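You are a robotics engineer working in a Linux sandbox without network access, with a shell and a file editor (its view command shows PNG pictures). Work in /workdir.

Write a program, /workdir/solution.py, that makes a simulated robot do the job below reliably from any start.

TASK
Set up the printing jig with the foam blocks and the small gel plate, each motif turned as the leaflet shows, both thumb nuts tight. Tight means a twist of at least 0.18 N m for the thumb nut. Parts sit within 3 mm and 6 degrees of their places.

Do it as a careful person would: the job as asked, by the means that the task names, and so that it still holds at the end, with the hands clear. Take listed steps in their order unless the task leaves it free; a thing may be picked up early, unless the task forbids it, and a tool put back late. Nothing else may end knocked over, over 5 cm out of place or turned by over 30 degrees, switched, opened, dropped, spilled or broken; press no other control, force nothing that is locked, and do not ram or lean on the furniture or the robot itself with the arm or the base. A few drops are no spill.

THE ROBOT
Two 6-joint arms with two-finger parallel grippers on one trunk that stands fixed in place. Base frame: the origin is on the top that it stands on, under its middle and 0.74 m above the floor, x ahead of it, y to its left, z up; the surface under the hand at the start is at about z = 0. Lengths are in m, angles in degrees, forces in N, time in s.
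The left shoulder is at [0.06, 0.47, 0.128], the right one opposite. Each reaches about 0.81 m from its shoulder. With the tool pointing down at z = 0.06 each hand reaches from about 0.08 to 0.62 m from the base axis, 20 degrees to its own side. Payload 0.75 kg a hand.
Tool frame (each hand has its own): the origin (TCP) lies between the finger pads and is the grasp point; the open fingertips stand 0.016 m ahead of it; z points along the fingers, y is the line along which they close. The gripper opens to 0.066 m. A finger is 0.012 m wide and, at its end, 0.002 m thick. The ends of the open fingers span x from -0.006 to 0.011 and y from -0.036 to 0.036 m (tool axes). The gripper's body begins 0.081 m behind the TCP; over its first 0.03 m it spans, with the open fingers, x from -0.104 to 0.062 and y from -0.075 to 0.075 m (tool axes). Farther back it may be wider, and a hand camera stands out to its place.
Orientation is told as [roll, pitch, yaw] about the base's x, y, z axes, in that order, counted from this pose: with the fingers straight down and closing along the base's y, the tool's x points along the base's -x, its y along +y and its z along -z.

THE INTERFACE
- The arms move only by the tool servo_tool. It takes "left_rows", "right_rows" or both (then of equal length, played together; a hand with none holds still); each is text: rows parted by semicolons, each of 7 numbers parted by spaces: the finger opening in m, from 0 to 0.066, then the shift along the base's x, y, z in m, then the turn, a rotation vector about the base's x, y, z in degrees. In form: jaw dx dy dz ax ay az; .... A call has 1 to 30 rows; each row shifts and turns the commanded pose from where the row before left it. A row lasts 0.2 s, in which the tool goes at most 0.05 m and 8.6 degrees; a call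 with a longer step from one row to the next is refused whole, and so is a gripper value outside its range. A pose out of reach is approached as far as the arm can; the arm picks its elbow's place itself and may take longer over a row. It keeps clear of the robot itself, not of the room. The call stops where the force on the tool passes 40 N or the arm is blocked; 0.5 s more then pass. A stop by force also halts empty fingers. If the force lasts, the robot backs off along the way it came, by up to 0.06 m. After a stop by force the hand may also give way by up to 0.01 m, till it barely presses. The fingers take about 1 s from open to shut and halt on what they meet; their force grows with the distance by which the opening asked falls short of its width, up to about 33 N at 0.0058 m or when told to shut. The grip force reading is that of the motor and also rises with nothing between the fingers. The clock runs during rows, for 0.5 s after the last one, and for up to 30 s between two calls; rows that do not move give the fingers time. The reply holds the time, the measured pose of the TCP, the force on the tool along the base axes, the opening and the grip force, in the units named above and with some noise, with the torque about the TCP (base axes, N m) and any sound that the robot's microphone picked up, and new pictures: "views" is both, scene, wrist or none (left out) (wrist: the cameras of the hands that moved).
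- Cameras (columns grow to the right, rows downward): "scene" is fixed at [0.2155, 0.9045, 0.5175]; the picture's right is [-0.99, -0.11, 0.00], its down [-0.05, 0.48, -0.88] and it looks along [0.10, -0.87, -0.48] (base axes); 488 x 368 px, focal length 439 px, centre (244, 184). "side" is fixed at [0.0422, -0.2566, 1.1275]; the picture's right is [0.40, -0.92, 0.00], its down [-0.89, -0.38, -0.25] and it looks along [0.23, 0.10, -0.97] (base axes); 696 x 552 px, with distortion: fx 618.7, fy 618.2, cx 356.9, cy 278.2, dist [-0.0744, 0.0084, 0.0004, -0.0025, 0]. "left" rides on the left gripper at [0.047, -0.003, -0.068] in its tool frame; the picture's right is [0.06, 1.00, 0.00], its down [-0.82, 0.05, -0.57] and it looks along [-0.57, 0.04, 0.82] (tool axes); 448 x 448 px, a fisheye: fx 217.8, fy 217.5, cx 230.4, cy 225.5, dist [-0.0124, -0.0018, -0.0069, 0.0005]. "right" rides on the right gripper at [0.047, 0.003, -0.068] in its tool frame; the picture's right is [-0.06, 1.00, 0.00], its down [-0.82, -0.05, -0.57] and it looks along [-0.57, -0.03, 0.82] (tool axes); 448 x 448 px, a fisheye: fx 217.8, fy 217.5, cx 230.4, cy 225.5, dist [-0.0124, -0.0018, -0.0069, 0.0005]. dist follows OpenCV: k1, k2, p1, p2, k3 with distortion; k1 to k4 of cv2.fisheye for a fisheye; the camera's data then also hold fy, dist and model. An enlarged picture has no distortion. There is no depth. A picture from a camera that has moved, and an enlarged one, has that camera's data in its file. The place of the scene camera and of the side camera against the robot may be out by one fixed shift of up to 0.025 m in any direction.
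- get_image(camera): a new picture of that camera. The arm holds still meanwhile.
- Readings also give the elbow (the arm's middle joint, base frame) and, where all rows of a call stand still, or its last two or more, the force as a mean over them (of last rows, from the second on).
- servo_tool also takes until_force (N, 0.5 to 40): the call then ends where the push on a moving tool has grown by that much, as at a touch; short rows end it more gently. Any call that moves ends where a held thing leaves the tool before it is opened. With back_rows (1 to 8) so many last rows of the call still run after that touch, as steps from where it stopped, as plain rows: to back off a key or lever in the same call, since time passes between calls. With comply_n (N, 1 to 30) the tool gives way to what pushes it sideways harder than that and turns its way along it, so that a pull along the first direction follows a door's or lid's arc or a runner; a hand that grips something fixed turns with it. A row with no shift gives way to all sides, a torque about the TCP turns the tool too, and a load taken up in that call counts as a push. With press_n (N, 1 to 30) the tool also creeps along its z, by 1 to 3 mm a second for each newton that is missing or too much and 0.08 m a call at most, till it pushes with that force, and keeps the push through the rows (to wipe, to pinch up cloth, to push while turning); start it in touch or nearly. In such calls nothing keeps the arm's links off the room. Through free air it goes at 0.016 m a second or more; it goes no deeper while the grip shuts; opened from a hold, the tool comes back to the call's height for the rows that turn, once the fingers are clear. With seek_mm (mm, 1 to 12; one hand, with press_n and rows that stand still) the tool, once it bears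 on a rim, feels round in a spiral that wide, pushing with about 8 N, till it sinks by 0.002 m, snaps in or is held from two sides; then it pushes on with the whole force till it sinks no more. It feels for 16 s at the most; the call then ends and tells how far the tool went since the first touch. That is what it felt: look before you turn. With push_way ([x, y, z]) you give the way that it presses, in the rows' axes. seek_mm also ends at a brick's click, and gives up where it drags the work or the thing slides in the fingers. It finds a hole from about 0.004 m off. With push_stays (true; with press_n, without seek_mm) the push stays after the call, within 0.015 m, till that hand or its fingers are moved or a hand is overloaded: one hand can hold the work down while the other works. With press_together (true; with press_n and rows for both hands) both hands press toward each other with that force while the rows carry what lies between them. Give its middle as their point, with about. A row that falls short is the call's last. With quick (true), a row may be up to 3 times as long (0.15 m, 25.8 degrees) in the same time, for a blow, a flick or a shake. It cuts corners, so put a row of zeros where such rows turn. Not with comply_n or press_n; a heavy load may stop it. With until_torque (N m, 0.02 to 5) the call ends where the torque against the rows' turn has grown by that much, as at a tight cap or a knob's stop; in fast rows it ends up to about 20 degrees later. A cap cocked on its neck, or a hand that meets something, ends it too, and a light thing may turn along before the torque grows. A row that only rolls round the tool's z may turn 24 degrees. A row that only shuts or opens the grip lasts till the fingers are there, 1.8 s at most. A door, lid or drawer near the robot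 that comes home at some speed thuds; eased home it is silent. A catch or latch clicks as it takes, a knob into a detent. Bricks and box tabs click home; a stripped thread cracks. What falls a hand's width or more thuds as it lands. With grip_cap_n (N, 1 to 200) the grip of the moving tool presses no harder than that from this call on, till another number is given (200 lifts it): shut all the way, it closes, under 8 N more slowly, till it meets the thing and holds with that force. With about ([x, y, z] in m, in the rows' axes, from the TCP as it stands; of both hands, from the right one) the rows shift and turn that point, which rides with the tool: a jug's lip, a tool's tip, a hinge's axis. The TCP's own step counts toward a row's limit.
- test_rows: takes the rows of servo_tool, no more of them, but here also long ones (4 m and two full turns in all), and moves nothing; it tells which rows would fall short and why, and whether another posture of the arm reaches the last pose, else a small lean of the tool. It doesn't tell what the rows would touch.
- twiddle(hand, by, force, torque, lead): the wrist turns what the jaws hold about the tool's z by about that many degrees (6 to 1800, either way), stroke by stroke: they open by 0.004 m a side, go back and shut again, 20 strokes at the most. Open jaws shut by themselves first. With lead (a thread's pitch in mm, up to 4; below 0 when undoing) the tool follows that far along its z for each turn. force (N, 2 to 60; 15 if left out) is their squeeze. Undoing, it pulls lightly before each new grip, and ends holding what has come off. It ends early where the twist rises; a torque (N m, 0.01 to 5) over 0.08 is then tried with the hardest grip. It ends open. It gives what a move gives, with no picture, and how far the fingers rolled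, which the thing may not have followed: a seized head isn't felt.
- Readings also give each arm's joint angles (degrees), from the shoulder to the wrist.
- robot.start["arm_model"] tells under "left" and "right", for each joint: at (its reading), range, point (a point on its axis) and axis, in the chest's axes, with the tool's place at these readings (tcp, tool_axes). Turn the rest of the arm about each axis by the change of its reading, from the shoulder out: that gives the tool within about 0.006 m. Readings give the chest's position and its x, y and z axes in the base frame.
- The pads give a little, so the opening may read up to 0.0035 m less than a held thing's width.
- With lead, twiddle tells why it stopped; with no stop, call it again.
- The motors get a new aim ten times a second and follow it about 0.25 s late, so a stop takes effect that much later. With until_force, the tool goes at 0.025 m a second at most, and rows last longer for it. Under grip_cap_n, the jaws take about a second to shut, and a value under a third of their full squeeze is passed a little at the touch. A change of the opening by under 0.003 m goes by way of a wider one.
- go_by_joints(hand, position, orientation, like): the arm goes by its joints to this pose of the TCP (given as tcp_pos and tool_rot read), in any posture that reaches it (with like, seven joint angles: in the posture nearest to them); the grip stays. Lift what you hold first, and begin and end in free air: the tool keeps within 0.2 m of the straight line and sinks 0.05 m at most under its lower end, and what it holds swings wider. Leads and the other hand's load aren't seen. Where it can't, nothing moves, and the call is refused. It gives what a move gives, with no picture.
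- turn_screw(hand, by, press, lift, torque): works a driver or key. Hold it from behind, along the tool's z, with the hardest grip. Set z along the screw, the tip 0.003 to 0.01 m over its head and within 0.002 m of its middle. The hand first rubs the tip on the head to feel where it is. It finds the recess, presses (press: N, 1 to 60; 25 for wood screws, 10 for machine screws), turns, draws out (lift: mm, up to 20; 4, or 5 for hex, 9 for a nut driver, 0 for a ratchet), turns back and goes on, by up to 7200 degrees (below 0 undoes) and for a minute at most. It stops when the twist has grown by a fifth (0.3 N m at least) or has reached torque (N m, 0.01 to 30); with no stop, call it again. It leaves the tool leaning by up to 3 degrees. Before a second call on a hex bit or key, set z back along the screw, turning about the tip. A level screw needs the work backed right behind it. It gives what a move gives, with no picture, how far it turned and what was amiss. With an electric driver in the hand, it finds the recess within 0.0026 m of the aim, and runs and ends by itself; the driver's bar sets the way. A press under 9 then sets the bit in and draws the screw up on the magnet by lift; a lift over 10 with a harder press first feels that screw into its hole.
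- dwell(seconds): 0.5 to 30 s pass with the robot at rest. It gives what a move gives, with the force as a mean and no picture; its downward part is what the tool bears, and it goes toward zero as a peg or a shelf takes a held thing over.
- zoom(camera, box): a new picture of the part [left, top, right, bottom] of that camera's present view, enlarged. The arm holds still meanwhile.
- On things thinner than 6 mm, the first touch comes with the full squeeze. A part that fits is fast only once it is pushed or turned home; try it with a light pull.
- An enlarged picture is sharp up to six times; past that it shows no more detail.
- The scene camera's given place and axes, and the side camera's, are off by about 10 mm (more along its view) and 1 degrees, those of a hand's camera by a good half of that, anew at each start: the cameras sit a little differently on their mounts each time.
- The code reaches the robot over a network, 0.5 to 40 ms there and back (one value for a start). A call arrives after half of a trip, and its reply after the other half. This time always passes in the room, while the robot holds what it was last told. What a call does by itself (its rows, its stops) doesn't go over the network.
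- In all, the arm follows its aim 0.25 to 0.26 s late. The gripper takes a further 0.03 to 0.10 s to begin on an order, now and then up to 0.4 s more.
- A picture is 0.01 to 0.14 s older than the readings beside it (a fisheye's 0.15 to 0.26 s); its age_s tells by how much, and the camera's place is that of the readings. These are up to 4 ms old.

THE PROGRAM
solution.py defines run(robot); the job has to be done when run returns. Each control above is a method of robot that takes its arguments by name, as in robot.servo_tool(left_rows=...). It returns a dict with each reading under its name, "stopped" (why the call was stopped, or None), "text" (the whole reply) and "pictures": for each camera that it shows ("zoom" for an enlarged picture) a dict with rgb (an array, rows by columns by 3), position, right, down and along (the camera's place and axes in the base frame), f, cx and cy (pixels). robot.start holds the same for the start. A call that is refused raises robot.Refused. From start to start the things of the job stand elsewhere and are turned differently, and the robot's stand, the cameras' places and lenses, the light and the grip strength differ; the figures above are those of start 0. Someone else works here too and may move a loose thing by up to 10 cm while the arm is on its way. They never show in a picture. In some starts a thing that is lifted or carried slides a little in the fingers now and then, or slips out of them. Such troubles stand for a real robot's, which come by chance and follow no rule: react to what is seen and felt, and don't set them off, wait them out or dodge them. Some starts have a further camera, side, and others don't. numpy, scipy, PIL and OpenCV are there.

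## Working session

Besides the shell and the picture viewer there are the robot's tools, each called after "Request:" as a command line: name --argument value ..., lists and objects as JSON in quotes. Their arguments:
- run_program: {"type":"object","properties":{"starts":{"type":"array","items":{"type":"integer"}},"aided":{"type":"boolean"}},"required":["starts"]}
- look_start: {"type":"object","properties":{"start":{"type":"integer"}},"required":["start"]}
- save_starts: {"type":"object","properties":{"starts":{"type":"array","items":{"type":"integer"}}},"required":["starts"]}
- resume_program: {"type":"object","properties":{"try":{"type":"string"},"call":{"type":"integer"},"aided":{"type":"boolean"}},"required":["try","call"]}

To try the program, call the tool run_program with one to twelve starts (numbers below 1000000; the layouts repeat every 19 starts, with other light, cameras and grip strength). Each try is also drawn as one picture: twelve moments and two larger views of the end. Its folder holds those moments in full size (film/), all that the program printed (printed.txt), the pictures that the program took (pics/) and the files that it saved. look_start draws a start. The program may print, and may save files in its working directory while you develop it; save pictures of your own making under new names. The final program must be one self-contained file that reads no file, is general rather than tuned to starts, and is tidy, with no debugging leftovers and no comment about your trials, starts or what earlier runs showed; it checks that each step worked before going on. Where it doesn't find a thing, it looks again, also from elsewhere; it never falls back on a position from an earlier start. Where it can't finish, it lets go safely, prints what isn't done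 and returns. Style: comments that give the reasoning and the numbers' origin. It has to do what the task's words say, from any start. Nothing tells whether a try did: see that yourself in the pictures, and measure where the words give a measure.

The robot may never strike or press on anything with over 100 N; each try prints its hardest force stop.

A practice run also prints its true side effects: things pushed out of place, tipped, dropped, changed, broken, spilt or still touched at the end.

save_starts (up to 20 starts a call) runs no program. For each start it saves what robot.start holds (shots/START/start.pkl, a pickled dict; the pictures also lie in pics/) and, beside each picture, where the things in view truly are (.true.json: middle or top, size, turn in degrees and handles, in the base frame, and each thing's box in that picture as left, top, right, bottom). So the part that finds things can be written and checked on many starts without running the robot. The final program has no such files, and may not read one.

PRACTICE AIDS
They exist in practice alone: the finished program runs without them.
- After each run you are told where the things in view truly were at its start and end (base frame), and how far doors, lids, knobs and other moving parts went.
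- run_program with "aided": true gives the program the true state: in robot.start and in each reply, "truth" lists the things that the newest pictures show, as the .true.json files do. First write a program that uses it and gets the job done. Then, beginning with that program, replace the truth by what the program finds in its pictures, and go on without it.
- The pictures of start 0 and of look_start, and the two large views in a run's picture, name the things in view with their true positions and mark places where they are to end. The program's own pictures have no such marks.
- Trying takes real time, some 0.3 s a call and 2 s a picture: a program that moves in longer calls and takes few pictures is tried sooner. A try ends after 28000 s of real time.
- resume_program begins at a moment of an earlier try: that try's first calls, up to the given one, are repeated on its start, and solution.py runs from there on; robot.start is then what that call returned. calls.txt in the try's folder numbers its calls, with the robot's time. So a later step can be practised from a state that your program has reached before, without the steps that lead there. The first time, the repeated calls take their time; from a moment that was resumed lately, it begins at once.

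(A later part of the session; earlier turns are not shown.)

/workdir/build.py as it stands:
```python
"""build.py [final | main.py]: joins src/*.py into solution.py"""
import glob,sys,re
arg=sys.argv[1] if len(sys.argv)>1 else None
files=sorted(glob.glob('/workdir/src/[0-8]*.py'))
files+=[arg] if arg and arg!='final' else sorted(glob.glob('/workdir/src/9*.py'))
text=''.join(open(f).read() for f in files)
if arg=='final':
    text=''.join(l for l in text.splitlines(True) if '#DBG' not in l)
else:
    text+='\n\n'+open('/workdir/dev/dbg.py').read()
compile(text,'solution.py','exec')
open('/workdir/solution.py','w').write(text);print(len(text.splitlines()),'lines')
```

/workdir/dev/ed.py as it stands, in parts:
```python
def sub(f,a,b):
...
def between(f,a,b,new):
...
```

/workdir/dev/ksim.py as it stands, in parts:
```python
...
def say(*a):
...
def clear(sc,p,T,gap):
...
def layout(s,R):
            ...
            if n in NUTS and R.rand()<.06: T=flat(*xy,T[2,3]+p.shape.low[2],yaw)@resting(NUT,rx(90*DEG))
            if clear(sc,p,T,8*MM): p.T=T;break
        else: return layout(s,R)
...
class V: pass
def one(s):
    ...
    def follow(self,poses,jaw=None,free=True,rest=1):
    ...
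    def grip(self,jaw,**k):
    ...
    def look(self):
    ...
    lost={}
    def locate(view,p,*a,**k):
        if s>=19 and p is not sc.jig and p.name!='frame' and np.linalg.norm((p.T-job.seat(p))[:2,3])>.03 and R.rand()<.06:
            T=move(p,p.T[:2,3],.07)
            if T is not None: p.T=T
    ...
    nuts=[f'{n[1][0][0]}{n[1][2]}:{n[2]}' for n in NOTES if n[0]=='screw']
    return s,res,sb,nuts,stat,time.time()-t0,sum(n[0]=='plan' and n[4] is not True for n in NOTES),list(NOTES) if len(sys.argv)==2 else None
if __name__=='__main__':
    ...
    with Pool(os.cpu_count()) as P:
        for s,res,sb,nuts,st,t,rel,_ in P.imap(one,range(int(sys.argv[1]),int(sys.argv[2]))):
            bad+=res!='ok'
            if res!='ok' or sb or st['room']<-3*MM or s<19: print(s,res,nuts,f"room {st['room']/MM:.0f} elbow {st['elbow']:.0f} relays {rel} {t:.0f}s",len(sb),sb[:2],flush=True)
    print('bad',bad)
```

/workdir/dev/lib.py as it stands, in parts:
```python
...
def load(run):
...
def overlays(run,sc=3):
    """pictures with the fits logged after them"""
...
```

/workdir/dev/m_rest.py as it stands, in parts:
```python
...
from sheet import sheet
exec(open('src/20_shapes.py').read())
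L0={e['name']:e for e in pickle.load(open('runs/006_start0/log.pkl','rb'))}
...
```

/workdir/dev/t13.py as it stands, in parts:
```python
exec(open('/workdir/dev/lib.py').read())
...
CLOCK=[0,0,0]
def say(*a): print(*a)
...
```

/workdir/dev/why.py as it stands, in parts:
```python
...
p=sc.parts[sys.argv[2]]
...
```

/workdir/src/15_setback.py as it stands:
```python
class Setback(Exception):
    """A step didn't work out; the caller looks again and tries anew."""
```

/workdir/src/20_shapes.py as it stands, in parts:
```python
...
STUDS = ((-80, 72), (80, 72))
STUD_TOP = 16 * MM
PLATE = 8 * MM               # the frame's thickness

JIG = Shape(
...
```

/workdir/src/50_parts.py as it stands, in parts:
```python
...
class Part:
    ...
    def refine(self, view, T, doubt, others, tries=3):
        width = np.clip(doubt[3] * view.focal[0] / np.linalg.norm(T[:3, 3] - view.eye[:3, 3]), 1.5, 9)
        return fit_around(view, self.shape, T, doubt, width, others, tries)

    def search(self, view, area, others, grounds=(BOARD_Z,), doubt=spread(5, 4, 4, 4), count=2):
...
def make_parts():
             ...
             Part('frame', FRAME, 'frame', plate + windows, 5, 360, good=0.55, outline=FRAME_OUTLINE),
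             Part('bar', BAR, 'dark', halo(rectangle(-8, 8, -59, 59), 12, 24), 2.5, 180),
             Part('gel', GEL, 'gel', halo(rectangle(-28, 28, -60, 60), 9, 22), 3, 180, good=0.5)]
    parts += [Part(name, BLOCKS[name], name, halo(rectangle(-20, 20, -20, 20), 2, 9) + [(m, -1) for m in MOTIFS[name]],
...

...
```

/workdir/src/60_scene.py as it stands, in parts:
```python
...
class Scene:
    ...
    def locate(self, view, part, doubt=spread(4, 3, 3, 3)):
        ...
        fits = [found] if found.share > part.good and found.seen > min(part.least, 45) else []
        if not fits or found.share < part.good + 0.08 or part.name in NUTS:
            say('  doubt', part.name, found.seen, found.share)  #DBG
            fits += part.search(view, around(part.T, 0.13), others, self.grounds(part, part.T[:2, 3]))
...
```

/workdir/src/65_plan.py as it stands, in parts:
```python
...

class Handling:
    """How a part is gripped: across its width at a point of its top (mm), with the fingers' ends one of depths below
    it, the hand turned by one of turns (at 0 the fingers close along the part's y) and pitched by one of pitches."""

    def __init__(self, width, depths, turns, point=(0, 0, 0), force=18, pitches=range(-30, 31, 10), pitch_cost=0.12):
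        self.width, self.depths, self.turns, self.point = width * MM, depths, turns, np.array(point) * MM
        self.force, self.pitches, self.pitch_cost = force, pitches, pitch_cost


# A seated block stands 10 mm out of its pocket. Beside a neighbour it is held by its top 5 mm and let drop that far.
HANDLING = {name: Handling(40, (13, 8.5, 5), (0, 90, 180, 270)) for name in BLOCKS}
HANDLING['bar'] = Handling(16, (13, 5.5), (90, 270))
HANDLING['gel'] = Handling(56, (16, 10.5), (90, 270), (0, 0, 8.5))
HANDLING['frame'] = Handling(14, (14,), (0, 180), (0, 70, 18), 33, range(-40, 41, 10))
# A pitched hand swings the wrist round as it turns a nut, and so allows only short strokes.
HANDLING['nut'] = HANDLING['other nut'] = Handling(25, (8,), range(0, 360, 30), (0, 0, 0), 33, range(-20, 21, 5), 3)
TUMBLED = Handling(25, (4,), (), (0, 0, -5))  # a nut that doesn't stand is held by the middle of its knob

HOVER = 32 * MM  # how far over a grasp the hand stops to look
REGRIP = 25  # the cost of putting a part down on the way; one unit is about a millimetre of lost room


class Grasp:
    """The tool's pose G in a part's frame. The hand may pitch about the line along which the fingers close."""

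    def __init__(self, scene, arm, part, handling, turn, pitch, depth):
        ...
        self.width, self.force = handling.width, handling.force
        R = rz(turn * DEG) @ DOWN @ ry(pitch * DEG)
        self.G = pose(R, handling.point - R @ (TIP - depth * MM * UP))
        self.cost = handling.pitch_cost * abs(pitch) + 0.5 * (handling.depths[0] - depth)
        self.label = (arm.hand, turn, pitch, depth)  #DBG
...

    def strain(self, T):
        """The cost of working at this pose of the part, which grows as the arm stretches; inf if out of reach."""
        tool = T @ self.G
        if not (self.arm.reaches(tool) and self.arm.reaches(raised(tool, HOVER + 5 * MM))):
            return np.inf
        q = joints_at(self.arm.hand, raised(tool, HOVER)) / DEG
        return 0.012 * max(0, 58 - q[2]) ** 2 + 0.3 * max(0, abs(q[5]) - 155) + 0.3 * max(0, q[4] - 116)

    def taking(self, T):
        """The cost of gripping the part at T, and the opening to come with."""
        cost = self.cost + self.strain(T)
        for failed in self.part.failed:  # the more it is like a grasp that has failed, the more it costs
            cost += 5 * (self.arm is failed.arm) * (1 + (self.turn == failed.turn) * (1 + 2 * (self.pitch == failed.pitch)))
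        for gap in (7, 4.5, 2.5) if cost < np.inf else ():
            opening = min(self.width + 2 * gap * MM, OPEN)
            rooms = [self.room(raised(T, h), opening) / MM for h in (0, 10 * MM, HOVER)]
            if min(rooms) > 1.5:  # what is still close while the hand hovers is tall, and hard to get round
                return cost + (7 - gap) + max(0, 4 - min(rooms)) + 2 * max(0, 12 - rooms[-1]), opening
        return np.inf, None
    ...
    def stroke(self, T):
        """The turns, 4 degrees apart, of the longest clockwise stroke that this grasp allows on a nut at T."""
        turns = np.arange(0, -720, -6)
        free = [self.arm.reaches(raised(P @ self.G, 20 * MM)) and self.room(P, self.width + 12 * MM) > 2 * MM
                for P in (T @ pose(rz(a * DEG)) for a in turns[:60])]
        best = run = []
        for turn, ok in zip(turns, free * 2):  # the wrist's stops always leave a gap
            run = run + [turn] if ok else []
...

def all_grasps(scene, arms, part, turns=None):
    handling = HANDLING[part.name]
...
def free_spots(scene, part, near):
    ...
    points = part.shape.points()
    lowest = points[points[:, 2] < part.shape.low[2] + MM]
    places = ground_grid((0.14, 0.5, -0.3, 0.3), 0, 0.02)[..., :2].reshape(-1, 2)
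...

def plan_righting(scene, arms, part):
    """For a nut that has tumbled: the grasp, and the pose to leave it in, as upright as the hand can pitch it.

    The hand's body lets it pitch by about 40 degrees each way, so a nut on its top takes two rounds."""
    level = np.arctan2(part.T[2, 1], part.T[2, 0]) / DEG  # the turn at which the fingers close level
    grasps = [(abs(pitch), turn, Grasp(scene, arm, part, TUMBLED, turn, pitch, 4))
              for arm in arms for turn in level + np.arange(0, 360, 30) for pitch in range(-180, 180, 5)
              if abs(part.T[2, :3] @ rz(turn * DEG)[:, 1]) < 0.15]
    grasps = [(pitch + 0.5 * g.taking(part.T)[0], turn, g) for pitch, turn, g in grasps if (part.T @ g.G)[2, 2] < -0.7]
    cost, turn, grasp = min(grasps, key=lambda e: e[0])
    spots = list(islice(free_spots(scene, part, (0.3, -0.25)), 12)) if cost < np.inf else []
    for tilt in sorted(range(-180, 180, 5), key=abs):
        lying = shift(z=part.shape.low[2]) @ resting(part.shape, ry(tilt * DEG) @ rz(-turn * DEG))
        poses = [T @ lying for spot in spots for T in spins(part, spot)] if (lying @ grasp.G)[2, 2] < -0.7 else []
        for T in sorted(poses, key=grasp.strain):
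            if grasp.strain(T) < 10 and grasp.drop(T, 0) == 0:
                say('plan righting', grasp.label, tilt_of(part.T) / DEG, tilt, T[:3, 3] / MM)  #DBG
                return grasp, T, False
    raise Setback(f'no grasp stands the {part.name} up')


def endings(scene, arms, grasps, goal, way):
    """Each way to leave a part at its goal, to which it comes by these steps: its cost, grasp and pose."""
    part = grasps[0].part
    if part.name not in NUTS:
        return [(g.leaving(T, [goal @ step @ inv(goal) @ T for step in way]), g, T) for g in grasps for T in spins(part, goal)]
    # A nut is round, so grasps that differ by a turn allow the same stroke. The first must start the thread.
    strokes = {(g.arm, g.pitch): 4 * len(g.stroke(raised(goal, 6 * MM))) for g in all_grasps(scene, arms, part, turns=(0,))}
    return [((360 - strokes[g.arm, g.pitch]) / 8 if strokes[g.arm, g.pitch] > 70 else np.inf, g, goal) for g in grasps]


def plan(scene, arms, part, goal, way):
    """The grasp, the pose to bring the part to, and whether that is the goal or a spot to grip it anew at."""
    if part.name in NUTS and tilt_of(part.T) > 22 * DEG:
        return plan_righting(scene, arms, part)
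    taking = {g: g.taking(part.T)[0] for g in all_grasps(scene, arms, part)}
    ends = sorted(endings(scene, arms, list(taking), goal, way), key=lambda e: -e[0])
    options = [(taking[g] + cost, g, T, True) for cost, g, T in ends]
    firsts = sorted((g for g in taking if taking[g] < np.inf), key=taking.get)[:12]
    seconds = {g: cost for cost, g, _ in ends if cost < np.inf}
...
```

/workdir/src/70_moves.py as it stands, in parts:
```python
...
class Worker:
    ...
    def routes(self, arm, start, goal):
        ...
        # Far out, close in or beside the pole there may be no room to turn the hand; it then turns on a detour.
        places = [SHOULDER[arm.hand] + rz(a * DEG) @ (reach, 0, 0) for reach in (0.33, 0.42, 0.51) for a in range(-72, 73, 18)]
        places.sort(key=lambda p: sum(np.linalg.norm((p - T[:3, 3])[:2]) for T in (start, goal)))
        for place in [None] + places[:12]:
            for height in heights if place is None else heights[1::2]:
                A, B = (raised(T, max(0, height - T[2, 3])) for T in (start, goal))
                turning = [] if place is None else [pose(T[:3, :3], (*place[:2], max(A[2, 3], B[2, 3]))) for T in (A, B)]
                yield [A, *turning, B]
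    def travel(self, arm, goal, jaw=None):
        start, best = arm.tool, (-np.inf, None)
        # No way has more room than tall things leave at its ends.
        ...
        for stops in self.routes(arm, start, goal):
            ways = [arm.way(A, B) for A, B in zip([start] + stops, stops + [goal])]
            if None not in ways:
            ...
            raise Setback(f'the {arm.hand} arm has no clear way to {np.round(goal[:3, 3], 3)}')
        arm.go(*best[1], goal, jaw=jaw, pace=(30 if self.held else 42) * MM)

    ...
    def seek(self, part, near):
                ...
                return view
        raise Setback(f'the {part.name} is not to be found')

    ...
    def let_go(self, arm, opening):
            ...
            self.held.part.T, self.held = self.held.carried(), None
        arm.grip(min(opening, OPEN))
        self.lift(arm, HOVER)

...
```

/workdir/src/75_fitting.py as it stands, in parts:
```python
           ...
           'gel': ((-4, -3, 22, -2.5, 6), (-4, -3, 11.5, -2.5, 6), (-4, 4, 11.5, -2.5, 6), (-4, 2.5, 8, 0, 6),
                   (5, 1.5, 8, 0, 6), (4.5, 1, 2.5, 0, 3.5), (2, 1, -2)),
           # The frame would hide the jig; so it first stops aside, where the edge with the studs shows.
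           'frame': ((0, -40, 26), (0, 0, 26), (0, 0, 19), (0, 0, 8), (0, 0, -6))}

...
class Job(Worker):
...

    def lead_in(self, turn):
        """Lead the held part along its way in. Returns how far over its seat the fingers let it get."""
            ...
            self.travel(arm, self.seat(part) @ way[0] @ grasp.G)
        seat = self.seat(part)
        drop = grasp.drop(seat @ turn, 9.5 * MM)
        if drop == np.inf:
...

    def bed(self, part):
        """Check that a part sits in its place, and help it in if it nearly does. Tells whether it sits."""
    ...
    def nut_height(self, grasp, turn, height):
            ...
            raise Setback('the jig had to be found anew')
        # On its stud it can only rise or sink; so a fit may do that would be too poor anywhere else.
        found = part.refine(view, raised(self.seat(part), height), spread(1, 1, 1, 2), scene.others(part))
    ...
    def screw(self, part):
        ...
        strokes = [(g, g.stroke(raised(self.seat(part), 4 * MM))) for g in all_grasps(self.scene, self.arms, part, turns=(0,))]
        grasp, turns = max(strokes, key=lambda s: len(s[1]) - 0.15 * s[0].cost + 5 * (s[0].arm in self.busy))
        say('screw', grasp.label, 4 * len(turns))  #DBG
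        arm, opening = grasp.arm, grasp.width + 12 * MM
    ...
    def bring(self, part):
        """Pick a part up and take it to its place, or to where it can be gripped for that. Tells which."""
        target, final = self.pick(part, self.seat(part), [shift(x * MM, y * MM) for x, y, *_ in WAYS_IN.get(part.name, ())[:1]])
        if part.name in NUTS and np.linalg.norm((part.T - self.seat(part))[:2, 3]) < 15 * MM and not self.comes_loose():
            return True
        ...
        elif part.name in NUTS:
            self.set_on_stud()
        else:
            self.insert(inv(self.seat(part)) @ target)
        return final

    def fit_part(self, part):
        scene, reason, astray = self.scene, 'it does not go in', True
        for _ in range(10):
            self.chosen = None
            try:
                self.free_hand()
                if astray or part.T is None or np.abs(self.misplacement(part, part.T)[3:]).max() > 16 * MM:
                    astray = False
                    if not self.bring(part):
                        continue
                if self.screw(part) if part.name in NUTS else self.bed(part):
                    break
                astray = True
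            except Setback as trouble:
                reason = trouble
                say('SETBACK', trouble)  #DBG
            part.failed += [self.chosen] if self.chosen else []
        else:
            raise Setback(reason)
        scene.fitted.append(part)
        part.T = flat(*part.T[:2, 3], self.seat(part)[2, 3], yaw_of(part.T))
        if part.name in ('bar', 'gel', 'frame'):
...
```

```bash
cd /workdir && cp -r src src_old_031 && cat > dev/t22.py <<'E'
exec(open('/workdir/dev/lib.py').read())
P=make_parts();b=P['bar'];post=[shift(z=BAR.low[2])@resting(BAR,R) for R in(np.eye(3),ry(90*DEG))]
for run in sys.argv[1:]:
    V=overlays(run);jig=None;o=''
    L=load(run);holds={e[2] for e in L if e[0]=='hold'}
    for v in V:
        for f in v.fits:
            if f[0]=='jig': jig=f[1]
        f=[f for f in v.fits if f[0]=='bar']
        if not f or v.call in holds or v.call>200: continue
        T=f[0][1];oth=[(JIG,jig)]+[(BLOCKS[n],jig@shift(*np.array(SEATS[n])*MM)) for n in BLOCKS]
        near=np.linalg.norm((T-jig@shift(*np.array(SEATS['bar'])*MM))[:2,3])<.015
        T0=flat(*apply(T,(0,0,-.01))[:2],JIG_Z+.0105 if near else .026,np.arctan2(-T[0,1],T[1,1]))
        F=[b.refine(v,T0@p,spread(5,4,4,4),oth) for p in post]
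        o+=f" | {v.call}{'S' if near else ''} "+' '.join(f'{x.seen}:{x.share:.2f}' for x in F)
    print(run,o)
E
python3 dev/t22.py 031_start41 031_start42 031_start43 031_start47 031_start48 031_start50 031_start51 031_start52 031_start54 031_start55 031_start56 029_start20 029_start25 029_start27 029_start28 029_start31
```

```text
031_start41  | 154 122:0.84 110:0.66 | 166 122:0.77 122:0.86 | 174 122:0.77 122:0.86 | 176 122:0.76 122:0.86 | 181 122:0.49 110:0.86 | 190 122:0.77 122:0.86 | 198 122:0.78 122:0.87
031_start42  | 168 106:0.86 122:0.47 | 180 106:0.85 110:0.44 | 193S 59:0.86 59:0.86
031_start43  | 147 122:0.85 122:0.37 | 160S 59:0.86 69:0.82
031_start47  | 137 122:0.85 110:0.64 | 150S 49:0.67 19:0.86
031_start48  | 139 122:0.84 122:0.48 | 141 106:0.84 110:0.59 | 152S 64:0.75 59:0.78
031_start50  | 139 106:0.82 110:0.55 | 150S 83:0.84 59:0.87
031_start51  | 155 106:0.81 110:0.52 | 166S 59:0.85 59:0.85
031_start52  | 140 122:0.85 122:0.51 | 142 122:0.86 110:0.52 | 155S 59:0.85 59:0.85
031_start54  | 142 106:0.86 110:0.62 | 155S 59:0.82 59:0.83
031_start55  | 152 106:0.86 110:0.66 | 164S 63:0.76 58:0.78
031_start56  | 145 122:0.81 122:0.50 | 152 122:0.85 110:0.49 | 163S 65:0.85 59:0.86
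029_start20  | 140 106:0.84 122:0.48 | 151S 59:0.80 59:0.80
029_start25  | 143 122:0.77 122:0.54 | 156S 59:0.86 59:0.86
029_start27  | 154 106:0.80 110:0.47 | 166 106:0.65 110:0.49 | 177S 94:0.70 59:0.75
029_start28  | 149 122:0.66 122:0.66 | 151 106:0.83 110:0.67 | 163S 59:0.86 59:0.86
029_start31  | 160 106:0.85 110:0.51 | 171S 59:0.82 23:0.84
```

```bash
cd /workdir && cat dev/ed.py && python3 - <<'E'
exec(open('/workdir/dev/ed.py').read())
# ---- parts
sub('50_parts.py','''        return fit_around(view, self.shape, T, doubt, width, others, tries)
''','''        found = fit_around(view, self.shape, T, doubt, width, others, tries)
        if self.name == 'bar' and tilt_of(found.T) > 45 * DEG:
            found.merit *= 0.87  # half hidden in its slot, it looks the same either way; in the open, a fifth better
        return found
''')
sub('50_parts.py',"2.5, 180),\n","2.5, 180, (np.eye(3), ry(90 * DEG))),\n")
sub('60_scene.py',"or part.name in NUTS:\n            say(","or part.name in (*NUTS, 'bar'):  # these may have tumbled\n            say(")
# ---- setbacks
sub('15_setback.py','''tries anew."""
''','''tries anew."""


class Lost(Setback):
    """A search of the whole table has not found a thing."""
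''')
sub('70_moves.py',"raise Setback(f'the {part.name} is not to be found')","raise Lost(f'the {part.name} is not to be found')")
# ---- plan
between('65_plan.py','class Handling:','HOVER = 32','''class Handling:
    """How a part is gripped: across its width at a point of its top (mm), with the fingers' ends one of depths below
    it, the hand turned by one of turns (at 0 the fingers close along the part's y) and pitched by one of pitches.
    With roll, the top is the face that a turn by so many degrees about the part's y leads to."""

    def __init__(self, width, depths, turns, point=(0, 0, 0), force=18, pitches=range(-30, 31, 10), pitch_cost=0.12,
                 roll=0, cost=0):
        self.width, self.depths, self.turns, self.point = width * MM, depths, turns, np.array(point) * MM
        self.force, self.pitches, self.pitch_cost, self.roll, self.cost = force, pitches, pitch_cost, roll, cost


# A seated block stands 10 mm out of its pocket. Beside a neighbour it is held by its top 5 mm and let drop that far.
HANDLING = {name: [Handling(40, (13, 8.5, 5), (0, 90, 180, 270))] for name in BLOCKS}
HANDLING['bar'] = [Handling(16, (13, 5.5), (90, 270))]
HANDLING['gel'] = [Handling(56, (16, 10.5), (90, 270), (0, 0, 8.5))]
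# The frame is held by its handle; where that is out of reach, it is fetched by the strip between its windows.
HANDLING['frame'] = [Handling(14, (14,), (0, 180), (0, 70, 18), 33, range(-40, 41, 5)),
                     Handling(24.4, (5.5,), (90, 270), (15.8, 17, 0), 33, range(-20, 21, 10), cost=40)]
# A pitched hand swings the wrist round as it turns a nut, and so allows only short strokes.
HANDLING['nut'] = HANDLING['other nut'] = [Handling(25, (8,), range(0, 360, 30), (0, 0, 0), 33, range(-40, 41, 5), 3)]
TUMBLED_NUT = Handling(25, (4,), (), (0, 0, -5))  # it is held by the middle of its knob
TUMBLED_BAR = [Handling(20, (6,), (90, 270), (8 * side, 0, -10), roll=90 * side) for side in (-1, 1)]

''')
sub('65_plan.py',"R = rz(turn * DEG) @ DOWN @ ry(pitch * DEG)\n        self.G = pose(R, handling.point - R @ (TIP - depth * MM * UP))\n        self.cost = handling.pitch_cost",
"R = ry(handling.roll * DEG) @ rz(turn * DEG) @ DOWN @ ry(pitch * DEG)\n        self.G = pose(R, handling.point - R @ (TIP - depth * MM * UP))\n        self.cost = handling.cost + handling.pitch_cost")
between('65_plan.py','    def strain(self, T):','        for gap in (7','''    def strain(self, T):
        """The cost of working at this pose of the part, which grows near the joints' limits; inf if out of reach."""
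        tool = T @ self.G
        if not (self.arm.reaches(tool) and self.arm.reaches(raised(tool, HOVER + 5 * MM))):
            return np.inf
        _, _, elbow, _, wrist, roll = joints_at(self.arm.hand, raised(tool, HOVER)) / DEG
        folded = 1.5 * max(0, elbow - 144)  # at about 153 degrees the arm would meet itself
        return 0.012 * max(0, 58 - elbow) ** 2 + folded + 0.3 * max(0, abs(roll) - 155) + 0.3 * max(0, wrist - 116)

    def blame(self):
        """The cost of being like grasps that have failed on this part."""
        return sum(5 * (self.arm is failed.arm) * (1 + (self.turn == failed.turn) * (1 + 2 * (self.pitch == failed.pitch)))
                   for failed in self.part.failed)

    def taking(self, T):
        """The cost of gripping the part at T, and the opening to come with."""
        cost = self.cost + self.strain(T) + self.blame()
''')
between('65_plan.py','        free = [self.arm.reaches(raised(P','        best = run','''        free = [self.arm.reaches(raised(P @ self.G, 20 * MM)) and self.room(P, self.width + 12 * MM) > 2 * MM
                and self.room(raised(P, HOVER), OPEN) > 8 * MM  # up there the hand turns back
                for P in (T @ pose(rz(a * DEG)) for a in turns[:60])]
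''')
between('65_plan.py','def all_grasps','    lowest = points','''def all_grasps(scene, arms, part, handlings=None, turns=None):
    return [Grasp(scene, arm, part, handling, turn, pitch, depth) for handling in handlings or HANDLING[part.name]
            for arm in arms for turn in turns or handling.turns for pitch in handling.pitches for depth in handling.depths]


def free_spots(scene, part, near):
    """Level poses with room all round, where both arms reach; those closest to near come first."""
    points = part.shape.points()
    if part.name == 'frame':  # it seldom has room beside the jig, but lies well across the studs and blocks
        for turn in (90, 270, 180, 135, 225, 45, 315):
            T = scene.jig.T @ flat(0, 0, STUD_TOP + PLATE, turn * DEG)
            if scene.room_beside(apply(T, points), part, scene.jig) > 12 * MM:
                yield T
''')
between('65_plan.py','def plan_righting','def endings','''def plan_righting(scene, arms, part):
    """For a nut that has tumbled: the grasp, and the pose to leave it in, as upright as the hand can pitch it.

    The hand's body lets it pitch by about 40 degrees each way, so a nut on its top takes two rounds."""
    level = np.arctan2(part.T[2, 1], part.T[2, 0]) / DEG  # the turn at which the fingers close level
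    leans = {turn: abs(part.T[2, :3] @ rz(turn * DEG)[:, 1]) for turn in level + np.arange(0, 360, 15)}
    grasps = [(abs(pitch) + 100 * lean, Grasp(scene, arm, part, TUMBLED_NUT, turn, pitch, 4))
              for arm in arms for turn, lean in leans.items() if lean < 0.55 for pitch in range(-180, 180, 5)]
    cost, grasp = min(((cost + 0.5 * g.taking(part.T)[0], g) for cost, g in grasps if (part.T @ g.G)[2, 2] < -0.7),
                      key=lambda e: e[0])
    spots = list(islice(free_spots(scene, part, (0.3, -0.25)), 12)) if cost < np.inf else []
    for tilt in sorted(range(-180, 180, 5), key=abs):
        lying = shift(z=part.shape.low[2]) @ resting(part.shape, ry(tilt * DEG) @ rz(-grasp.turn * DEG))
        poses = [T @ lying for spot in spots for T in spins(part, spot)] if (lying @ grasp.G)[2, 2] < -0.7 else []
        for T in sorted(poses, key=grasp.strain):
            if grasp.strain(T) < 10 and grasp.drop(T, 0) == 0:
                say('plan righting', grasp.label, tilt_of(part.T) / DEG, tilt, T[:3, 3] / MM)  #DBG
                return grasp, T, False
    raise Setback(f'no grasp stands the {part.name} up')


def plan_rolling(scene, arms, part):
    """For the bar on its side: the grasp, and the pose to leave it in, from which it tips upright.

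    It tips from 37 degrees on. The hand then lies so flat that it has room only if the bar is on top of the blocks."""
    grasps = [g for g in all_grasps(scene, arms, part, TUMBLED_BAR) if (part.T @ g.G)[2, 2] < 0]
    grasp = min(grasps, key=lambda g: g.taking(part.T)[0])
    lying = resting(part.shape, ry(np.copysign(27 * DEG, grasp.G[0, 2]) * -1))
    lying = min((resting(part.shape, ry(tilt * DEG)) for tilt in (-27, 27)), key=lambda T: (T @ grasp.G)[2, 2])
    poses = [scene.jig.T @ flat(x * MM, y * MM, BLOCK_TOP, turn * DEG) @ lying
             for x in (-38, -50) for y in (-11, -40, 18) for turn in range(0, 360, 30)]
    for T in sorted(poses, key=grasp.strain) if grasp.taking(part.T)[1] else ():
        if grasp.strain(T) < 20 and grasp.drop(T, 0) == 0 and scene.room(apply(T, part.hull), part) > MM:
            say('plan righting', grasp.label, tilt_of(part.T) / DEG, T[:3, 3] / MM)  #DBG
            return grasp, T, False
    raise Setback('no grasp rolls the bar upright')


''')
sub('65_plan.py',"    lying = resting(part.shape, ry(np.copysign(27 * DEG, grasp.G[0, 2]) * -1))\n","")
sub('65_plan.py',"        return plan_righting(scene, arms, part)\n","        return plan_righting(scene, arms, part)\n    if part.name == 'bar' and tilt_of(part.T) > 45 * DEG:\n        return plan_rolling(scene, arms, part)\n")
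sub('20_shapes.py',"STUD_TOP = 16 * MM\n","STUD_TOP = 16 * MM\nBLOCK_TOP = 12.5 * MM        # the seated blocks' motifs\n")
# ---- moves
sub('70_moves.py','''        places = [SHOULDER[arm.hand] + rz(a * DEG) @ (reach, 0, 0) for reach in (0.33, 0.42, 0.51) for a in range(-72, 73, 18)]
''','''        bearings = [*np.arange(-72, 73, 18) * DEG, *(joints_at(arm.hand, T)[0] for T in (start, goal))]
        places = [SHOULDER[arm.hand] + rz(a) @ (reach, 0, 0) for reach in (0.33, 0.42, 0.51) for a in bearings]
''')
sub('70_moves.py',"places[:12]","places[:15]")
sub('70_moves.py','''        arm.grip(min(opening, OPEN))
        self.lift(arm, HOVER)''','''        if abs(arm.tool[2, 1]) < 0.7:
            arm.grip(min(opening, OPEN))
        else:  # one finger lies under the part, and would throw it back if it rose
            arm.grip(arm.width + 6 * MM)
            arm.go(arm.tool @ shift(z=-18 * MM), pace=4 * MM, free=False)
        self.lift(arm, HOVER)''')
# ---- fitting
sub('75_fitting.py',''', (2, 1, -2)),
           # The frame would hide the jig; so it first stops aside, where the edge with the studs shows.
           'frame': ((0, -40, 26), (0, 0, 26), (0, 0, 19), (0, 0, 8), (0, 0, -6))}''',''', (2, 1, -2))}''')
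between('75_fitting.py','    def lead_in(self','        seat = self.seat(part)\n        drop','''    def take_aim(self, step):
        """Bring the held part to this step from its seat, and see there how it sits and where the jig stands."""
        grasp, arm, part = self.held, self.held.arm, self.held.part
        for _ in range(3):
            self.travel(arm, self.seat(part) @ step @ grasp.G)
            view = arm.look()
            self.check_hold(view)
            self.find_jig(arm, view)
            off = untwist(inv(self.seat(part) @ step) @ grasp.carried())
            if np.linalg.norm(off[3:]) < 6 * MM and np.linalg.norm(off[:3]) < 3 * DEG:
                return
        self.travel(arm, self.seat(part) @ step @ grasp.G)

    def lead_in(self, turn):
        """Lead the held part along its way in. Returns how far over its seat the fingers let it get."""
        grasp, arm, part = self.held, self.held.arm, self.held.part
        way = [waypoint(*point) @ turn for point in WAYS_IN[part.name]]
        self.take_aim(way[0])
''')
sub('75_fitting.py','''    def bed(self, part):''','''    def hang_frame(self):
        """Lead the held frame down over both studs, and let it go.

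        Its holes leave 0.5 mm of play, and both at once are hard to hit. So the hole under the camera is dipped by
        3 mm and set on its stud; then the frame is swung about that stud till the other hole drops on too."""
        grasp, arm, part = self.held, self.held.arm, self.held.part
        side = np.sign(grasp.G[0, 0])
        hole = shift(side * STUDS[1][0] * MM, STUDS[1][1] * MM, -PLATE)

        def tool(seat, height, swing=0.0, dip=1.2):
            return seat @ shift(z=height * MM) @ hole @ pose(rz(swing * DEG) @ ry(side * dip * DEG)) @ inv(hole) @ grasp.G

        for x, y, swing in ((0, 0, 0.6), (0, 0, 1.2), (1, 0, 1.2), (-1, 0, 1.2), (0, 1, 1.2), (0, -1, 1.2), (0, 0, 1.8)):
            # Right over it, the frame would hide too much of the jig.
            asides = [waypoint(*xy, 26) for xy in ((-35, -40), (0, -40), (-35, 0), (0, -20), (0, 0))]
            self.take_aim(next((step for step, T in ((step, self.seat(part) @ step @ grasp.G) for step in asides)
                                if arm.reaches(T) and self.room_at(arm, T) > 10 * MM), asides[-1]))
            seat = self.seat(part) @ shift(x * MM, y * MM)
            arm.go(tool(seat, 25), pace=12 * MM)
            arm.go(tool(seat, 19.5), pace=3 * MM)
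            aim = arm.settle(tool(seat, 19.5), 0.7 * MM, (inv(grasp.G) @ hole)[:3, 3])
            seat = aim @ inv(tool(seat, 19.5)) @ seat
            at = lambda: untwist(inv(self.seat(part) @ hole) @ grasp.carried() @ hole)[[3, 4, 5, 0, 1, 2]] / ([MM] * 3 + [DEG] * 3)  #DBG
            w0 = at()  #DBG
            arm.go(tool(seat, 10.5), pace=2.5 * MM, free=False)  # a harder push would tilt it in the fingers
            w1 = at()  #DBG
            arm.follow([tool(seat, 10.5, swing * np.sin(a)) for a in np.linspace(0, 2 * np.pi, 25)], free=False)
            w2 = at()  #DBG
            arm.go(tool(seat, 5, dip=0), pace=2.5 * MM, free=False)
            say('HANG', x, y, w0, w1, w2, at(), self.held_height() / MM)  #DBG
            if self.held_height() < 9 * MM:
                arm.go(tool(seat, -6, dip=0), pace=4 * MM, free=False)
                say('  hung', at())  #DBG
                if self.held_height() < 6 * MM:  # else a window has caught on a block
                    return self.let_go(arm, grasp.width + 8 * MM)
            arm.go(tool(seat, 26, dip=0), pace=4 * MM, free=False)
        raise Setback('the frame does not find its studs')

    def bed(self, part):''')
sub('75_fitting.py','''        # On its stud it can only rise or sink; so a fit may do that would be too poor anywhere else.''','''        # On its stud it can only rise or sink, so a poorer fit will do than anywhere else.''')
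sub('75_fitting.py','''- 0.15 * s[0].cost + 5 * (s[0].arm in self.busy))
''','''- 0.15 * s[0].cost - s[0].blame() + 5 * (s[0].arm in self.busy))
        self.chosen = grasp
''')
between('75_fitting.py','        target, final = self.pick(','        if part.name in NUTS and np.linalg','''        way = [waypoint(x, y, 0, *lean) for x, y, _, *lean in WAYS_IN.get(part.name, ())]
        target, final = self.pick(part, self.seat(part), way)
''')
sub('75_fitting.py','''            self.set_on_stud()
        else:''','''            self.set_on_stud()
        elif part.name == 'frame':
            self.hang_frame()
        else:''')
between('75_fitting.py','    def fit_part(self','        scene.fitted.append','''    def fit_part(self, part):
        scene, reason, astray, patience = self.scene, 'it does not go in', True, 12
        while True:
            if patience <= 0:
                raise Setback(reason)
            self.chosen, patience = None, patience - 1
            try:
                self.free_hand()
                if astray or part.T is None or np.abs(self.misplacement(part, part.T)[3:]).max() > 16 * MM:
                    astray = False  # if it slips on the way, it may well fall into its place
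                    if not self.bring(part):
                        astray = True
                        continue
                if self.screw(part) if part.name in NUTS else self.bed(part):
                    break
                astray = True
            except Setback as trouble:
                reason, patience = trouble, patience - 5 * isinstance(trouble, Lost)
                say('SETBACK', trouble)  #DBG
            part.failed += [self.chosen] if self.chosen else []
''')
E
python3 build.py && grep -n "all_grasps\|HANDLING\[" src/*.py dev/ksim.py dev/t6.py | cut -c1-150
```

```text
def sub(f,a,b):
    f='/workdir/src/'+f; t=open(f).read(); assert t.count(a)==1,(f,a,t.count(a)); open(f,'w').write(t.replace(a,b))
def between(f,a,b,new):
    f='/workdir/src/'+f; t=open(f).read(); assert t.count(a)==1,(f,a,t.count(a)); i=t.index(a); j=t.index(b,i); open(f,'w').write(t[:i]+new+t[j:])
1947 lines
src/65_plan.py:18:HANDLING['bar'] = [Handling(16, (13, 5.5), (90, 270))]
src/65_plan.py:19:HANDLING['gel'] = [Handling(56, (16, 10.5), (90, 270), (0, 0, 8.5))]
src/65_plan.py:21:HANDLING['frame'] = [Handling(14, (14,), (0, 180), (0, 70, 18), 33, range(-40, 41, 5)),
src/65_plan.py:24:HANDLING['nut'] = HANDLING['other nut'] = [Handling(25, (8,), range(0, 360, 30), (0, 0, 0), 33, range(-40, 41, 5), 3)]
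src/65_plan.py:97:def all_grasps(scene, arms, part, handlings=None, turns=None):
src/65_plan.py:98:    return [Grasp(scene, arm, part, handling, turn, pitch, depth) for handling in handlings or HANDLING[part.name]
src/65_plan.py:151:    grasps = [g for g in all_grasps(scene, arms, part, TUMBLED_BAR) if (part.T @ g.G)[2, 2] < 0]
src/65_plan.py:169:    strokes = {(g.arm, g.pitch): 4 * len(g.stroke(raised(goal, 6 * MM))) for g in all_grasps(scene, arms, part, turns=(0,))}
src/65_plan.py:179:    taking = {g: g.taking(part.T)[0] for g in all_grasps(scene, arms, part)}
src/75_fitting.py:310:        strokes = [(g, g.stroke(raised(self.seat(part), 4 * MM))) for g in all_grasps(self.scene, self.arms, part, turns=(0,))]
dev/t6.py:24:                st=[(g,g.stroke(goal)) for g in all_grasps(sc,arms,p,turns=(0,))];g,tu=max(st,key=lambda s:len(s[1])-.15*s[0].cost);worst
```

```bash
cd /workdir && python3 - <<'E'
s=open('dev/ksim.py').read()
s=s.replace("""            if clear(sc,p,T,8*MM): p.T=T;break""","""            if n=='bar' and s%7==0: T=flat(*xy,T[2,3]+p.shape.low[2],yaw)@resting(BAR,ry(90*DEG))
            if clear(sc,p,T,8*MM): p.T=T;break""")
s=s.replace("""    def locate(view,p,*a,**k):
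""","""    def locate(view,p,*a,**k):
        if p.name=='bar' and 15*DEG<tilt_of(p.T)<40*DEG: p.T=flat(*p.T[:2,3],JIG_Z+BLOCK_TOP+.02,np.arctan2(-p.T[0,1],p.T[1,1]))
""")
s=s.replace("P.imap(one,range(int(sys.argv[1]),int(sys.argv[2])))","P.imap(one,range(int(sys.argv[1]),int(sys.argv[2])) if sys.argv[1]!='list' else map(int,sys.argv[2:]))")
s=s.replace("or s<19: print","or s<19 or sys.argv[1]=='list': print")
s=s.replace("n[0]=='plan' and n[4] is not True","n[0]=='plan' and n[4] is not True or n[0]=='plan righting'")
open('dev/ksim.py','w').write(s)
s=open('dev/why.py').read()
open('dev/why.py','w').write(s)
E
export OMP_NUM_THREADS=1; timeout 570 python3 dev/ksim.py list 13 12 21 28 96 106 158 102 143 112 155 95 99 120 41 66 64 79 2>&1 | cut -c1-260
```

```text
13 ok ['r0:332', 'l0:332'] room 19 elbow 32 relays 1 48s 0 []
12 ok ['l0:332', 'r-5:328'] room 11 elbow 31 relays 1 54s 0 []
21 ok ['r0:332', 'l0:224'] room 5 elbow 34 relays 3 55s 0 []
28 ok ['r0:332', 'l0:332'] room 4 elbow 29 relays 3 48s 0 []
96 ok ['l0:332', 'l0:332'] room 11 elbow 31 relays 3 71s 0 []
106 ok ['l0:332', 'l0:332'] room 10 elbow 33 relays 5 95s 2 ['the right arm has no clear way to [ 0.18 -0.31  0.06]', 'the right arm has no clear way to [ 0.18 -0.31  0.06]']
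158 ok ['r-15:148', 'l0:332'] room 3 elbow 27 relays 2 33s 0 []
102 ok ['r0:332', 'r0:220'] room 9 elbow 41 relays 0 33s 0 []
143 ok ['r0:332', 'r-15:332'] room 4 elbow 30 relays 0 37s 1 ['survey the left arm has no way to [0.41 0.08 0.23]']
112 ok ['r0:332', 'l0:332'] room 6 elbow 16 relays 3 42s 1 ['[ 56.5   47.55  16.08   0.03 117.23  56.01]']
155 ok ['r0:332', 'l0:332'] room 15 elbow 32 relays 2 32s 0 []
95 ok ['r0:332', 'l0:332'] room 5 elbow 26 relays 2 41s 0 []
99 ok ['r40:716', 'r0:332'] room 5 elbow 38 relays 2 30s 0 []
120 ok ['r0:332', 'l0:332'] room 6 elbow 28 relays 4 32s 0 []
41 ok ['l0:244', 'r0:332'] room 2 elbow 33 relays 0 22s 0 []
66 ok ['l0:332', 'r0:332'] room 0 elbow 32 relays 2 34s 0 []
64 ok ['r0:332', 'l0:332'] room 5 elbow 34 relays 3 32s 0 []
79 ok ['r0:332', 'r0:332'] room 4 elbow 29 relays 1 24s 0 []
bad 0
```

```bash
cd /workdir && python3 - <<'E'
exec(open('/workdir/dev/ed.py').read())
between('65_plan.py','        turns = np.arange(0, -720, -6)','        best = run','''        if abs(self.pitch) > 25:
            return []
        turns = np.arange(0, -720, -6)
        poses = [T @ pose(rz(a * DEG)) for a in turns[:60]]
        joints = np.array([joints_at(self.arm.hand, P @ self.G) for P in poses])
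        free = [jump < 20 * DEG and self.arm.reaches(raised(P @ self.G, 20 * MM)) and self.room(P, self.width + 12 * MM) > 2 * MM
                and self.room(raised(P, HOVER), OPEN) > 8 * MM  # up there the hand turns back
                for P, jump in zip(poses, np.abs(joints - np.roll(joints, 1, 0)).max(1))]
''')
sub('70_moves.py',"start, best = arm.tool, (-np.inf, None)","start, best, pace = arm.tool, (-np.inf, None), (30 if self.held else 42) * MM")
sub('70_moves.py',"ways = [arm.way(A, B) for","ways = [arm.way(A, B, pace) for")
sub('70_moves.py',"jaw=jaw, pace=(30 if self.held else 42) * MM)","jaw=jaw, pace=pace)")
E
python3 build.py; export OMP_NUM_THREADS=1; timeout 570 python3 dev/ksim.py list 20 27 43 50 61 69 70 83 99 111 121 126 143 144 162 163 166 168 169 193 195 198 2>&1 | cut -c1-260
```

```text
1951 lines
20 ok ['r0:332', 'l0:332'] room 7 elbow 32 relays 1 23s 0 []
27 ok ['r0:332', 'l0:332'] room 10 elbow 35 relays 2 31s 0 []
43 FAIL moon: no grasp brings the moon to its place at [0.52 0.24 0.03] jig [0.22 0.  ] 129 board [0.42 0.  ] [] room 5 elbow 44 relays 0 50s 12 ['no grasp brings the moon to its place', 'no grasp brings the moon to its place']
50 ok ['r0:332', 'l0:332'] room 3 elbow 29 relays 2 24s 0 []
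61 ok ['l-10:172', 'l0:340'] room 4 elbow 27 relays 2 29s 0 []
69 FAIL frame: no grasp brings the frame to its place at [ 0.35 -0.29  0.02] jig [ 0.16 -0.07] 62 board [ 0.42 -0.05] [] room 7 elbow 34 relays 1 36s 13 ['calibration views 4', 'no grasp brings the frame to its place']
70 FAIL other nut: the right arm has no clear way to [ 0.2  -0.29  0.06] at [ 0.19 -0.29  0.02] jig [ 0.31 -0.  ] 85 board [0.42 0.  ] ['l0:332'] room -4 elbow 27 relays 3 57s 12 ['the right arm has no clear way to [ 0.2  -0.29  0.06]', 'the right arm has no c
83 ok ['r0:332', 'r0:332'] room -1 elbow 45 relays 1 23s 0 []
99 ok ['r0:332', 'r0:332'] room 5 elbow 38 relays 2 19s 0 []
111 ok ['r0:332', 'l0:332'] room 11 elbow 28 relays 1 20s 0 []
121 ok ['r0:332', 'l0:224'] room 5 elbow 31 relays 0 21s 0 []
126 FAIL bar: no grasp rolls the bar upright at [0.34 0.07 0.01] jig [ 0.31 -0.05] -77 board [ 0.42 -0.05] [] room 16 elbow 30 relays 0 13s 12 ['no grasp rolls the bar upright', 'no grasp rolls the bar upright']
143 ok ['r0:332', 'r-15:332'] room 5 elbow 30 relays 0 33s 0 []
144 ok ['l0:340', 'l0:332'] room 7 elbow 31 relays 2 38s 0 []
162 ok ['r-15:140', 'l0:332'] room 4 elbow 28 relays 4 34s 0 []
163 ok ['r-20:136', 'l0:332'] room 3 elbow 28 relays 4 32s 0 []
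166 ok ['l0:332', 'r0:332'] room 2 elbow 31 relays 5 36s 0 []
168 ok ['r0:332', 'l-10:152'] room 5 elbow 28 relays 2 23s 0 []
169 ok ['l0:236', 'r0:332'] room 8 elbow 16 relays 0 23s 1 ['[ 56.5   47.55  16.08   0.03 117.23  56.01]']
193 ok ['r0:332', 'l0:332'] room 3 elbow 45 relays 2 33s 0 []
195 FAIL nut: no grasp brings the nut to its place at [ 0.58 -0.24  0.02] jig [ 0.27 -0.02] 50 board [ 0.47 -0.05] [] room 11 elbow 30 relays 0 46s 12 ['no grasp brings the nut to its place', 'no grasp brings the nut to its place']
198 ok ['r0:332', 'l-5:196'] room 6 elbow 27 relays 4 29s 0 []
bad 5
```

```bash
cd /workdir && export OMP_NUM_THREADS=1; python3 dev/why.py 43 moon | awk 'NR==1 || / 13\)/' | grep -v right | cut -d'|' -f1 | head -30 | paste - - | cut -c1-170;  python3 dev/why.py 70 'other nut' | awk 'NR==1 || /, (0|10|-10), 8\)/' | grep -v left | cut -d'|' -f1| paste - - | cut -c1-170 | head -20; python3 dev/ksim.py 70 | tail -8 | cut -c1-150
```

```text
[0.52 0.24 0.03] 151.911159598836 0.0 board [0.42 0.  ] jig [0.22 0.  ] 129.28949674149516	('left', 0, -30, 13) q1=72 
('left', 0, -20, 13) q5=-179 	('left', 0, -10, 13) q5=-179 
('left', 0, 0, 13) q5=-179 	('left', 0, 10, 13) q5=-179 
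('left', 0, 20, 13) q5=-178 	('left', 0, 30, 13) q5=-177 
('left', 90, -30, 13) hand/leaflet -6 ^hand/leaflet -6 	('left', 90, -20, 13) hand/leaflet -9 ^hand/leaflet -8 
('left', 90, -10, 13) hand/leaflet -10 ^finger/leaflet -8 	('left', 90, 0, 13) hand/leaflet -10 ^hand/leaflet -10 
('left', 90, 10, 13) hand/leaflet -10 ^hand/leaflet -9 	('left', 90, 20, 13) hand/leaflet -10 ^hand/leaflet -10 
('left', 90, 30, 13) hand/leaflet -10 ^hand/leaflet -10 	('left', 180, -30, 13) finger/leaflet -8 ^finger/leaflet -3 
('left', 180, -20, 13) finger/leaflet -8 ^finger/leaflet -4 	('left', 180, -10, 13) hand/leaflet -10 ^hand/leaflet -10 
('left', 180, 0, 13) hand/leaflet -9 ^hand/leaflet -9 	('left', 180, 10, 13) hand/leaflet -9 ^hand/leaflet -10 
('left', 180, 20, 13) q2=24^ 	('left', 180, 30, 13) q1=72 
('left', 270, -30, 13) hand/leaflet -10 ^hand/leaflet -10 	('left', 270, -20, 13) hand/leaflet -10 ^hand/leaflet -9 
('left', 270, -10, 13) hand/leaflet -10 ^hand/leaflet -7 	('left', 270, 0, 13) hand/leaflet -9 ^hand/leaflet -8 
('left', 270, 10, 13) hand/leaflet -8 ^hand/leaflet -10 	('left', 270, 20, 13) hand/leaflet -6 ^hand/leaflet -8 
('left', 270, 30, 13) hand/leaflet -8 ^hand/leaflet -2 	
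[ 0.19 -0.29  0.02] -90.0 0.0 board [0.42 0.  ] jig [ 0.31 -0.  ] 85.38106119849901	('right', 0, -10, 8) finger/ground 7 ^upper/walls 28 
('right', 0, 0, 8) finger/ground 8 ^upper/walls 6 	('right', 0, 10, 8) hand/robot -3 ^upper/walls -6 
('right', 30, -10, 8) finger/ground 7 ^upper/walls 16 	('right', 30, 0, 8) finger/ground 8 ^upper/walls 7 
('right', 30, 10, 8) finger/ground 7 ^upper/walls 10 	('right', 60, -10, 8) finger/ground 7 ^upper/walls 1 
('right', 60, 0, 8) finger/ground 8 ^upper/walls 9 	('right', 60, 10, 8) finger/ground 7 ^upper/walls 24 
('right', 90, -10, 8) finger/ground 7 ^upper/walls -12 	('right', 90, 0, 8) finger/ground 8 ^upper/walls 10 
('right', 90, 10, 8) finger/ground 7 ^upper/walls 34 	('right', 120, -10, 8) upper/walls 3 ^upper/walls -20 
('right', 120, 0, 8) finger/ground 8 ^upper/walls 10 	('right', 120, 10, 8) finger/ground 7 ^finger/ground 39 
('right', 150, -10, 8) upper/walls 5 ^upper/walls -16 	('right', 150, 0, 8) finger/ground 8 ^upper/walls 10 
('right', 150, 10, 8) finger/ground 7 ^finger/ground 39 	('right', 180, -10, 8) finger/ground 7 ^upper/walls -5 
('right', 180, 0, 8) finger/ground 8 ^upper/walls 9 	('right', 180, 10, 8) finger/ground 7 ^upper/walls 33 
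('right', 210, -10, 8) finger/ground 7 ^upper/walls 9 	('right', 210, 0, 8) finger/ground 8 ^upper/walls 8 
('right', 210, 10, 8) finger/ground 7 ^upper/walls 19 	('right', 240, -10, 8) finger/ground 7 ^upper/walls 21 
('right', 240, 0, 8) finger/ground 8 ^upper/walls 6 	('right', 240, 10, 8) finger/ground 7 ^upper/walls 1 
('right', 270, -10, 8) finger/ground 7 ^upper/walls 30 	('right', 270, 0, 8) finger/ground 8 ^upper/walls 5 
('right', 270, 10, 8) finger/ground 7 ^upper/walls -16 	('right', 300, -10, 8) finger/ground 7 ^upper/walls 34 
('right', 300, 0, 8) finger/ground 8 ^upper/walls 5 	('right', 300, 10, 8) upper/walls -2 ^upper/walls -25 
('right', 330, -10, 8) q5=177 	('right', 330, 0, 8) q5=176 
('right', 330, 10, 8) q5=173 	
SETBACK the right arm has no clear way to [ 0.19 -0.29  0.06]
plan other nut ('right', 270, 0, 8) 61.997084881152404 True
SETBACK the right arm has no clear way to [ 0.19 -0.29  0.06]
plan other nut ('right', 300, 0, 8) 68.61440726444603 True
SETBACK the right arm has no clear way to [ 0.19 -0.29  0.06]
plan other nut ('right', 120, 0, 8) 76.65708469613216 True
SETBACK the right arm has no clear way to [ 0.2  -0.29  0.06]
FAIL other nut: the right arm has no clear way to [ 0.2  -0.29  0.06] at [ 0.19 -0.29  0.02] jig [ 0.31 -0.  ] 85 board [0.42 0.  ]
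```

```bash
cd /workdir && python3 - <<'E'
exec(open('/workdir/dev/ed.py').read())
sub('70_moves.py',"[pose(T[:3, :3], (*place[:2], max(A[2, 3], B[2, 3]))) for T in (A, B)]","[pose(T[:3, :3], (*place[:2], T[2, 3])) for T in (A, B)]")
E
export OMP_NUM_THREADS=1; cat > /tmp/w.py <<'E'
import sys; sys.argv=['','126','bar']; __name__='x'
exec(open('/workdir/dev/why.py').read())
print(p.T[:3,3],np.arctan2(p.T[1,1],p.T[0,1])/DEG)
for g in all_grasps(sc,job.arms,p,TUMBLED_BAR):
    if (p.T@g.G)[2,2]<0 and g.pitch in(0,20): print(g.label,why(g,p.T),g.taking(p.T))
E
python3 /tmp/w.py; python3 dev/ksim.py list 70 106 7 14 35 42 49 56 | cut -c1-200
```

```text
[0.34 0.07 0.01] 15.306974260962981
('left', 90, 0, 6) finger/jig -2 ^finger/jig 20 (inf, None)
('left', 90, 20, 6) finger/jig -2 ^finger/jig 19 (inf, None)
('left', 270, 0, 6) finger/jig -2 ^finger/jig 20 (inf, None)
('left', 270, 20, 6) finger/jig -2 ^finger/jig 19 (inf, None)
('right', 90, 0, 6) q1=70 (inf, None)
('right', 90, 20, 6) q1=71 (inf, None)
('right', 270, 0, 6) q1=69 (inf, None)
('right', 270, 20, 6) finger/jig -2 ^finger/jig 19 (inf, None)
70 FAIL other nut: the right arm has no clear way to [ 0.2  -0.29  0.06] at [ 0.19 -0.29  0.02] jig [ 0.31 -0.  ] 85 board [0.42 0.  ] ['l0:332'] room -4 elbow 27 relays 3 63s 12 ['the right arm has n
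106 ok ['l0:332', 'l0:332'] room 10 elbow 33 relays 5 56s 2 ['the right arm has no clear way to [ 0.18 -0.31  0.06]', 'the right arm has no clear way to [ 0.18 -0.31  0.06]']
7 ok ['r0:332', 'l0:332'] room 13 elbow 30 relays 2 27s 0 []
14 ok ['r-20:148', 'l0:332'] room 4 elbow 28 relays 2 26s 0 []
35 FAIL bar: no grasp rolls the bar upright at [0.36 0.5  0.01] jig [ 0.28 -0.03] 71 board [ 0.47 -0.05] [] room 17 elbow 30 relays 0 9s 12 ['no grasp rolls the bar upright', 'no grasp rolls the bar u
42 FAIL bar: no grasp rolls the bar upright at [0.1  0.04 0.01] jig [ 0.32 -0.05] 177 board [ 0.42 -0.05] [] room 12 elbow 32 relays 0 15s 12 ['no grasp rolls the bar upright', 'no grasp rolls the bar
49 ok ['r0:332', 'l0:332'] room 5 elbow 40 relays 3 34s 0 []
56 ok ['r0:332', 'l-5:188'] room 5 elbow 28 relays 2 24s 0 []
bad 3
```

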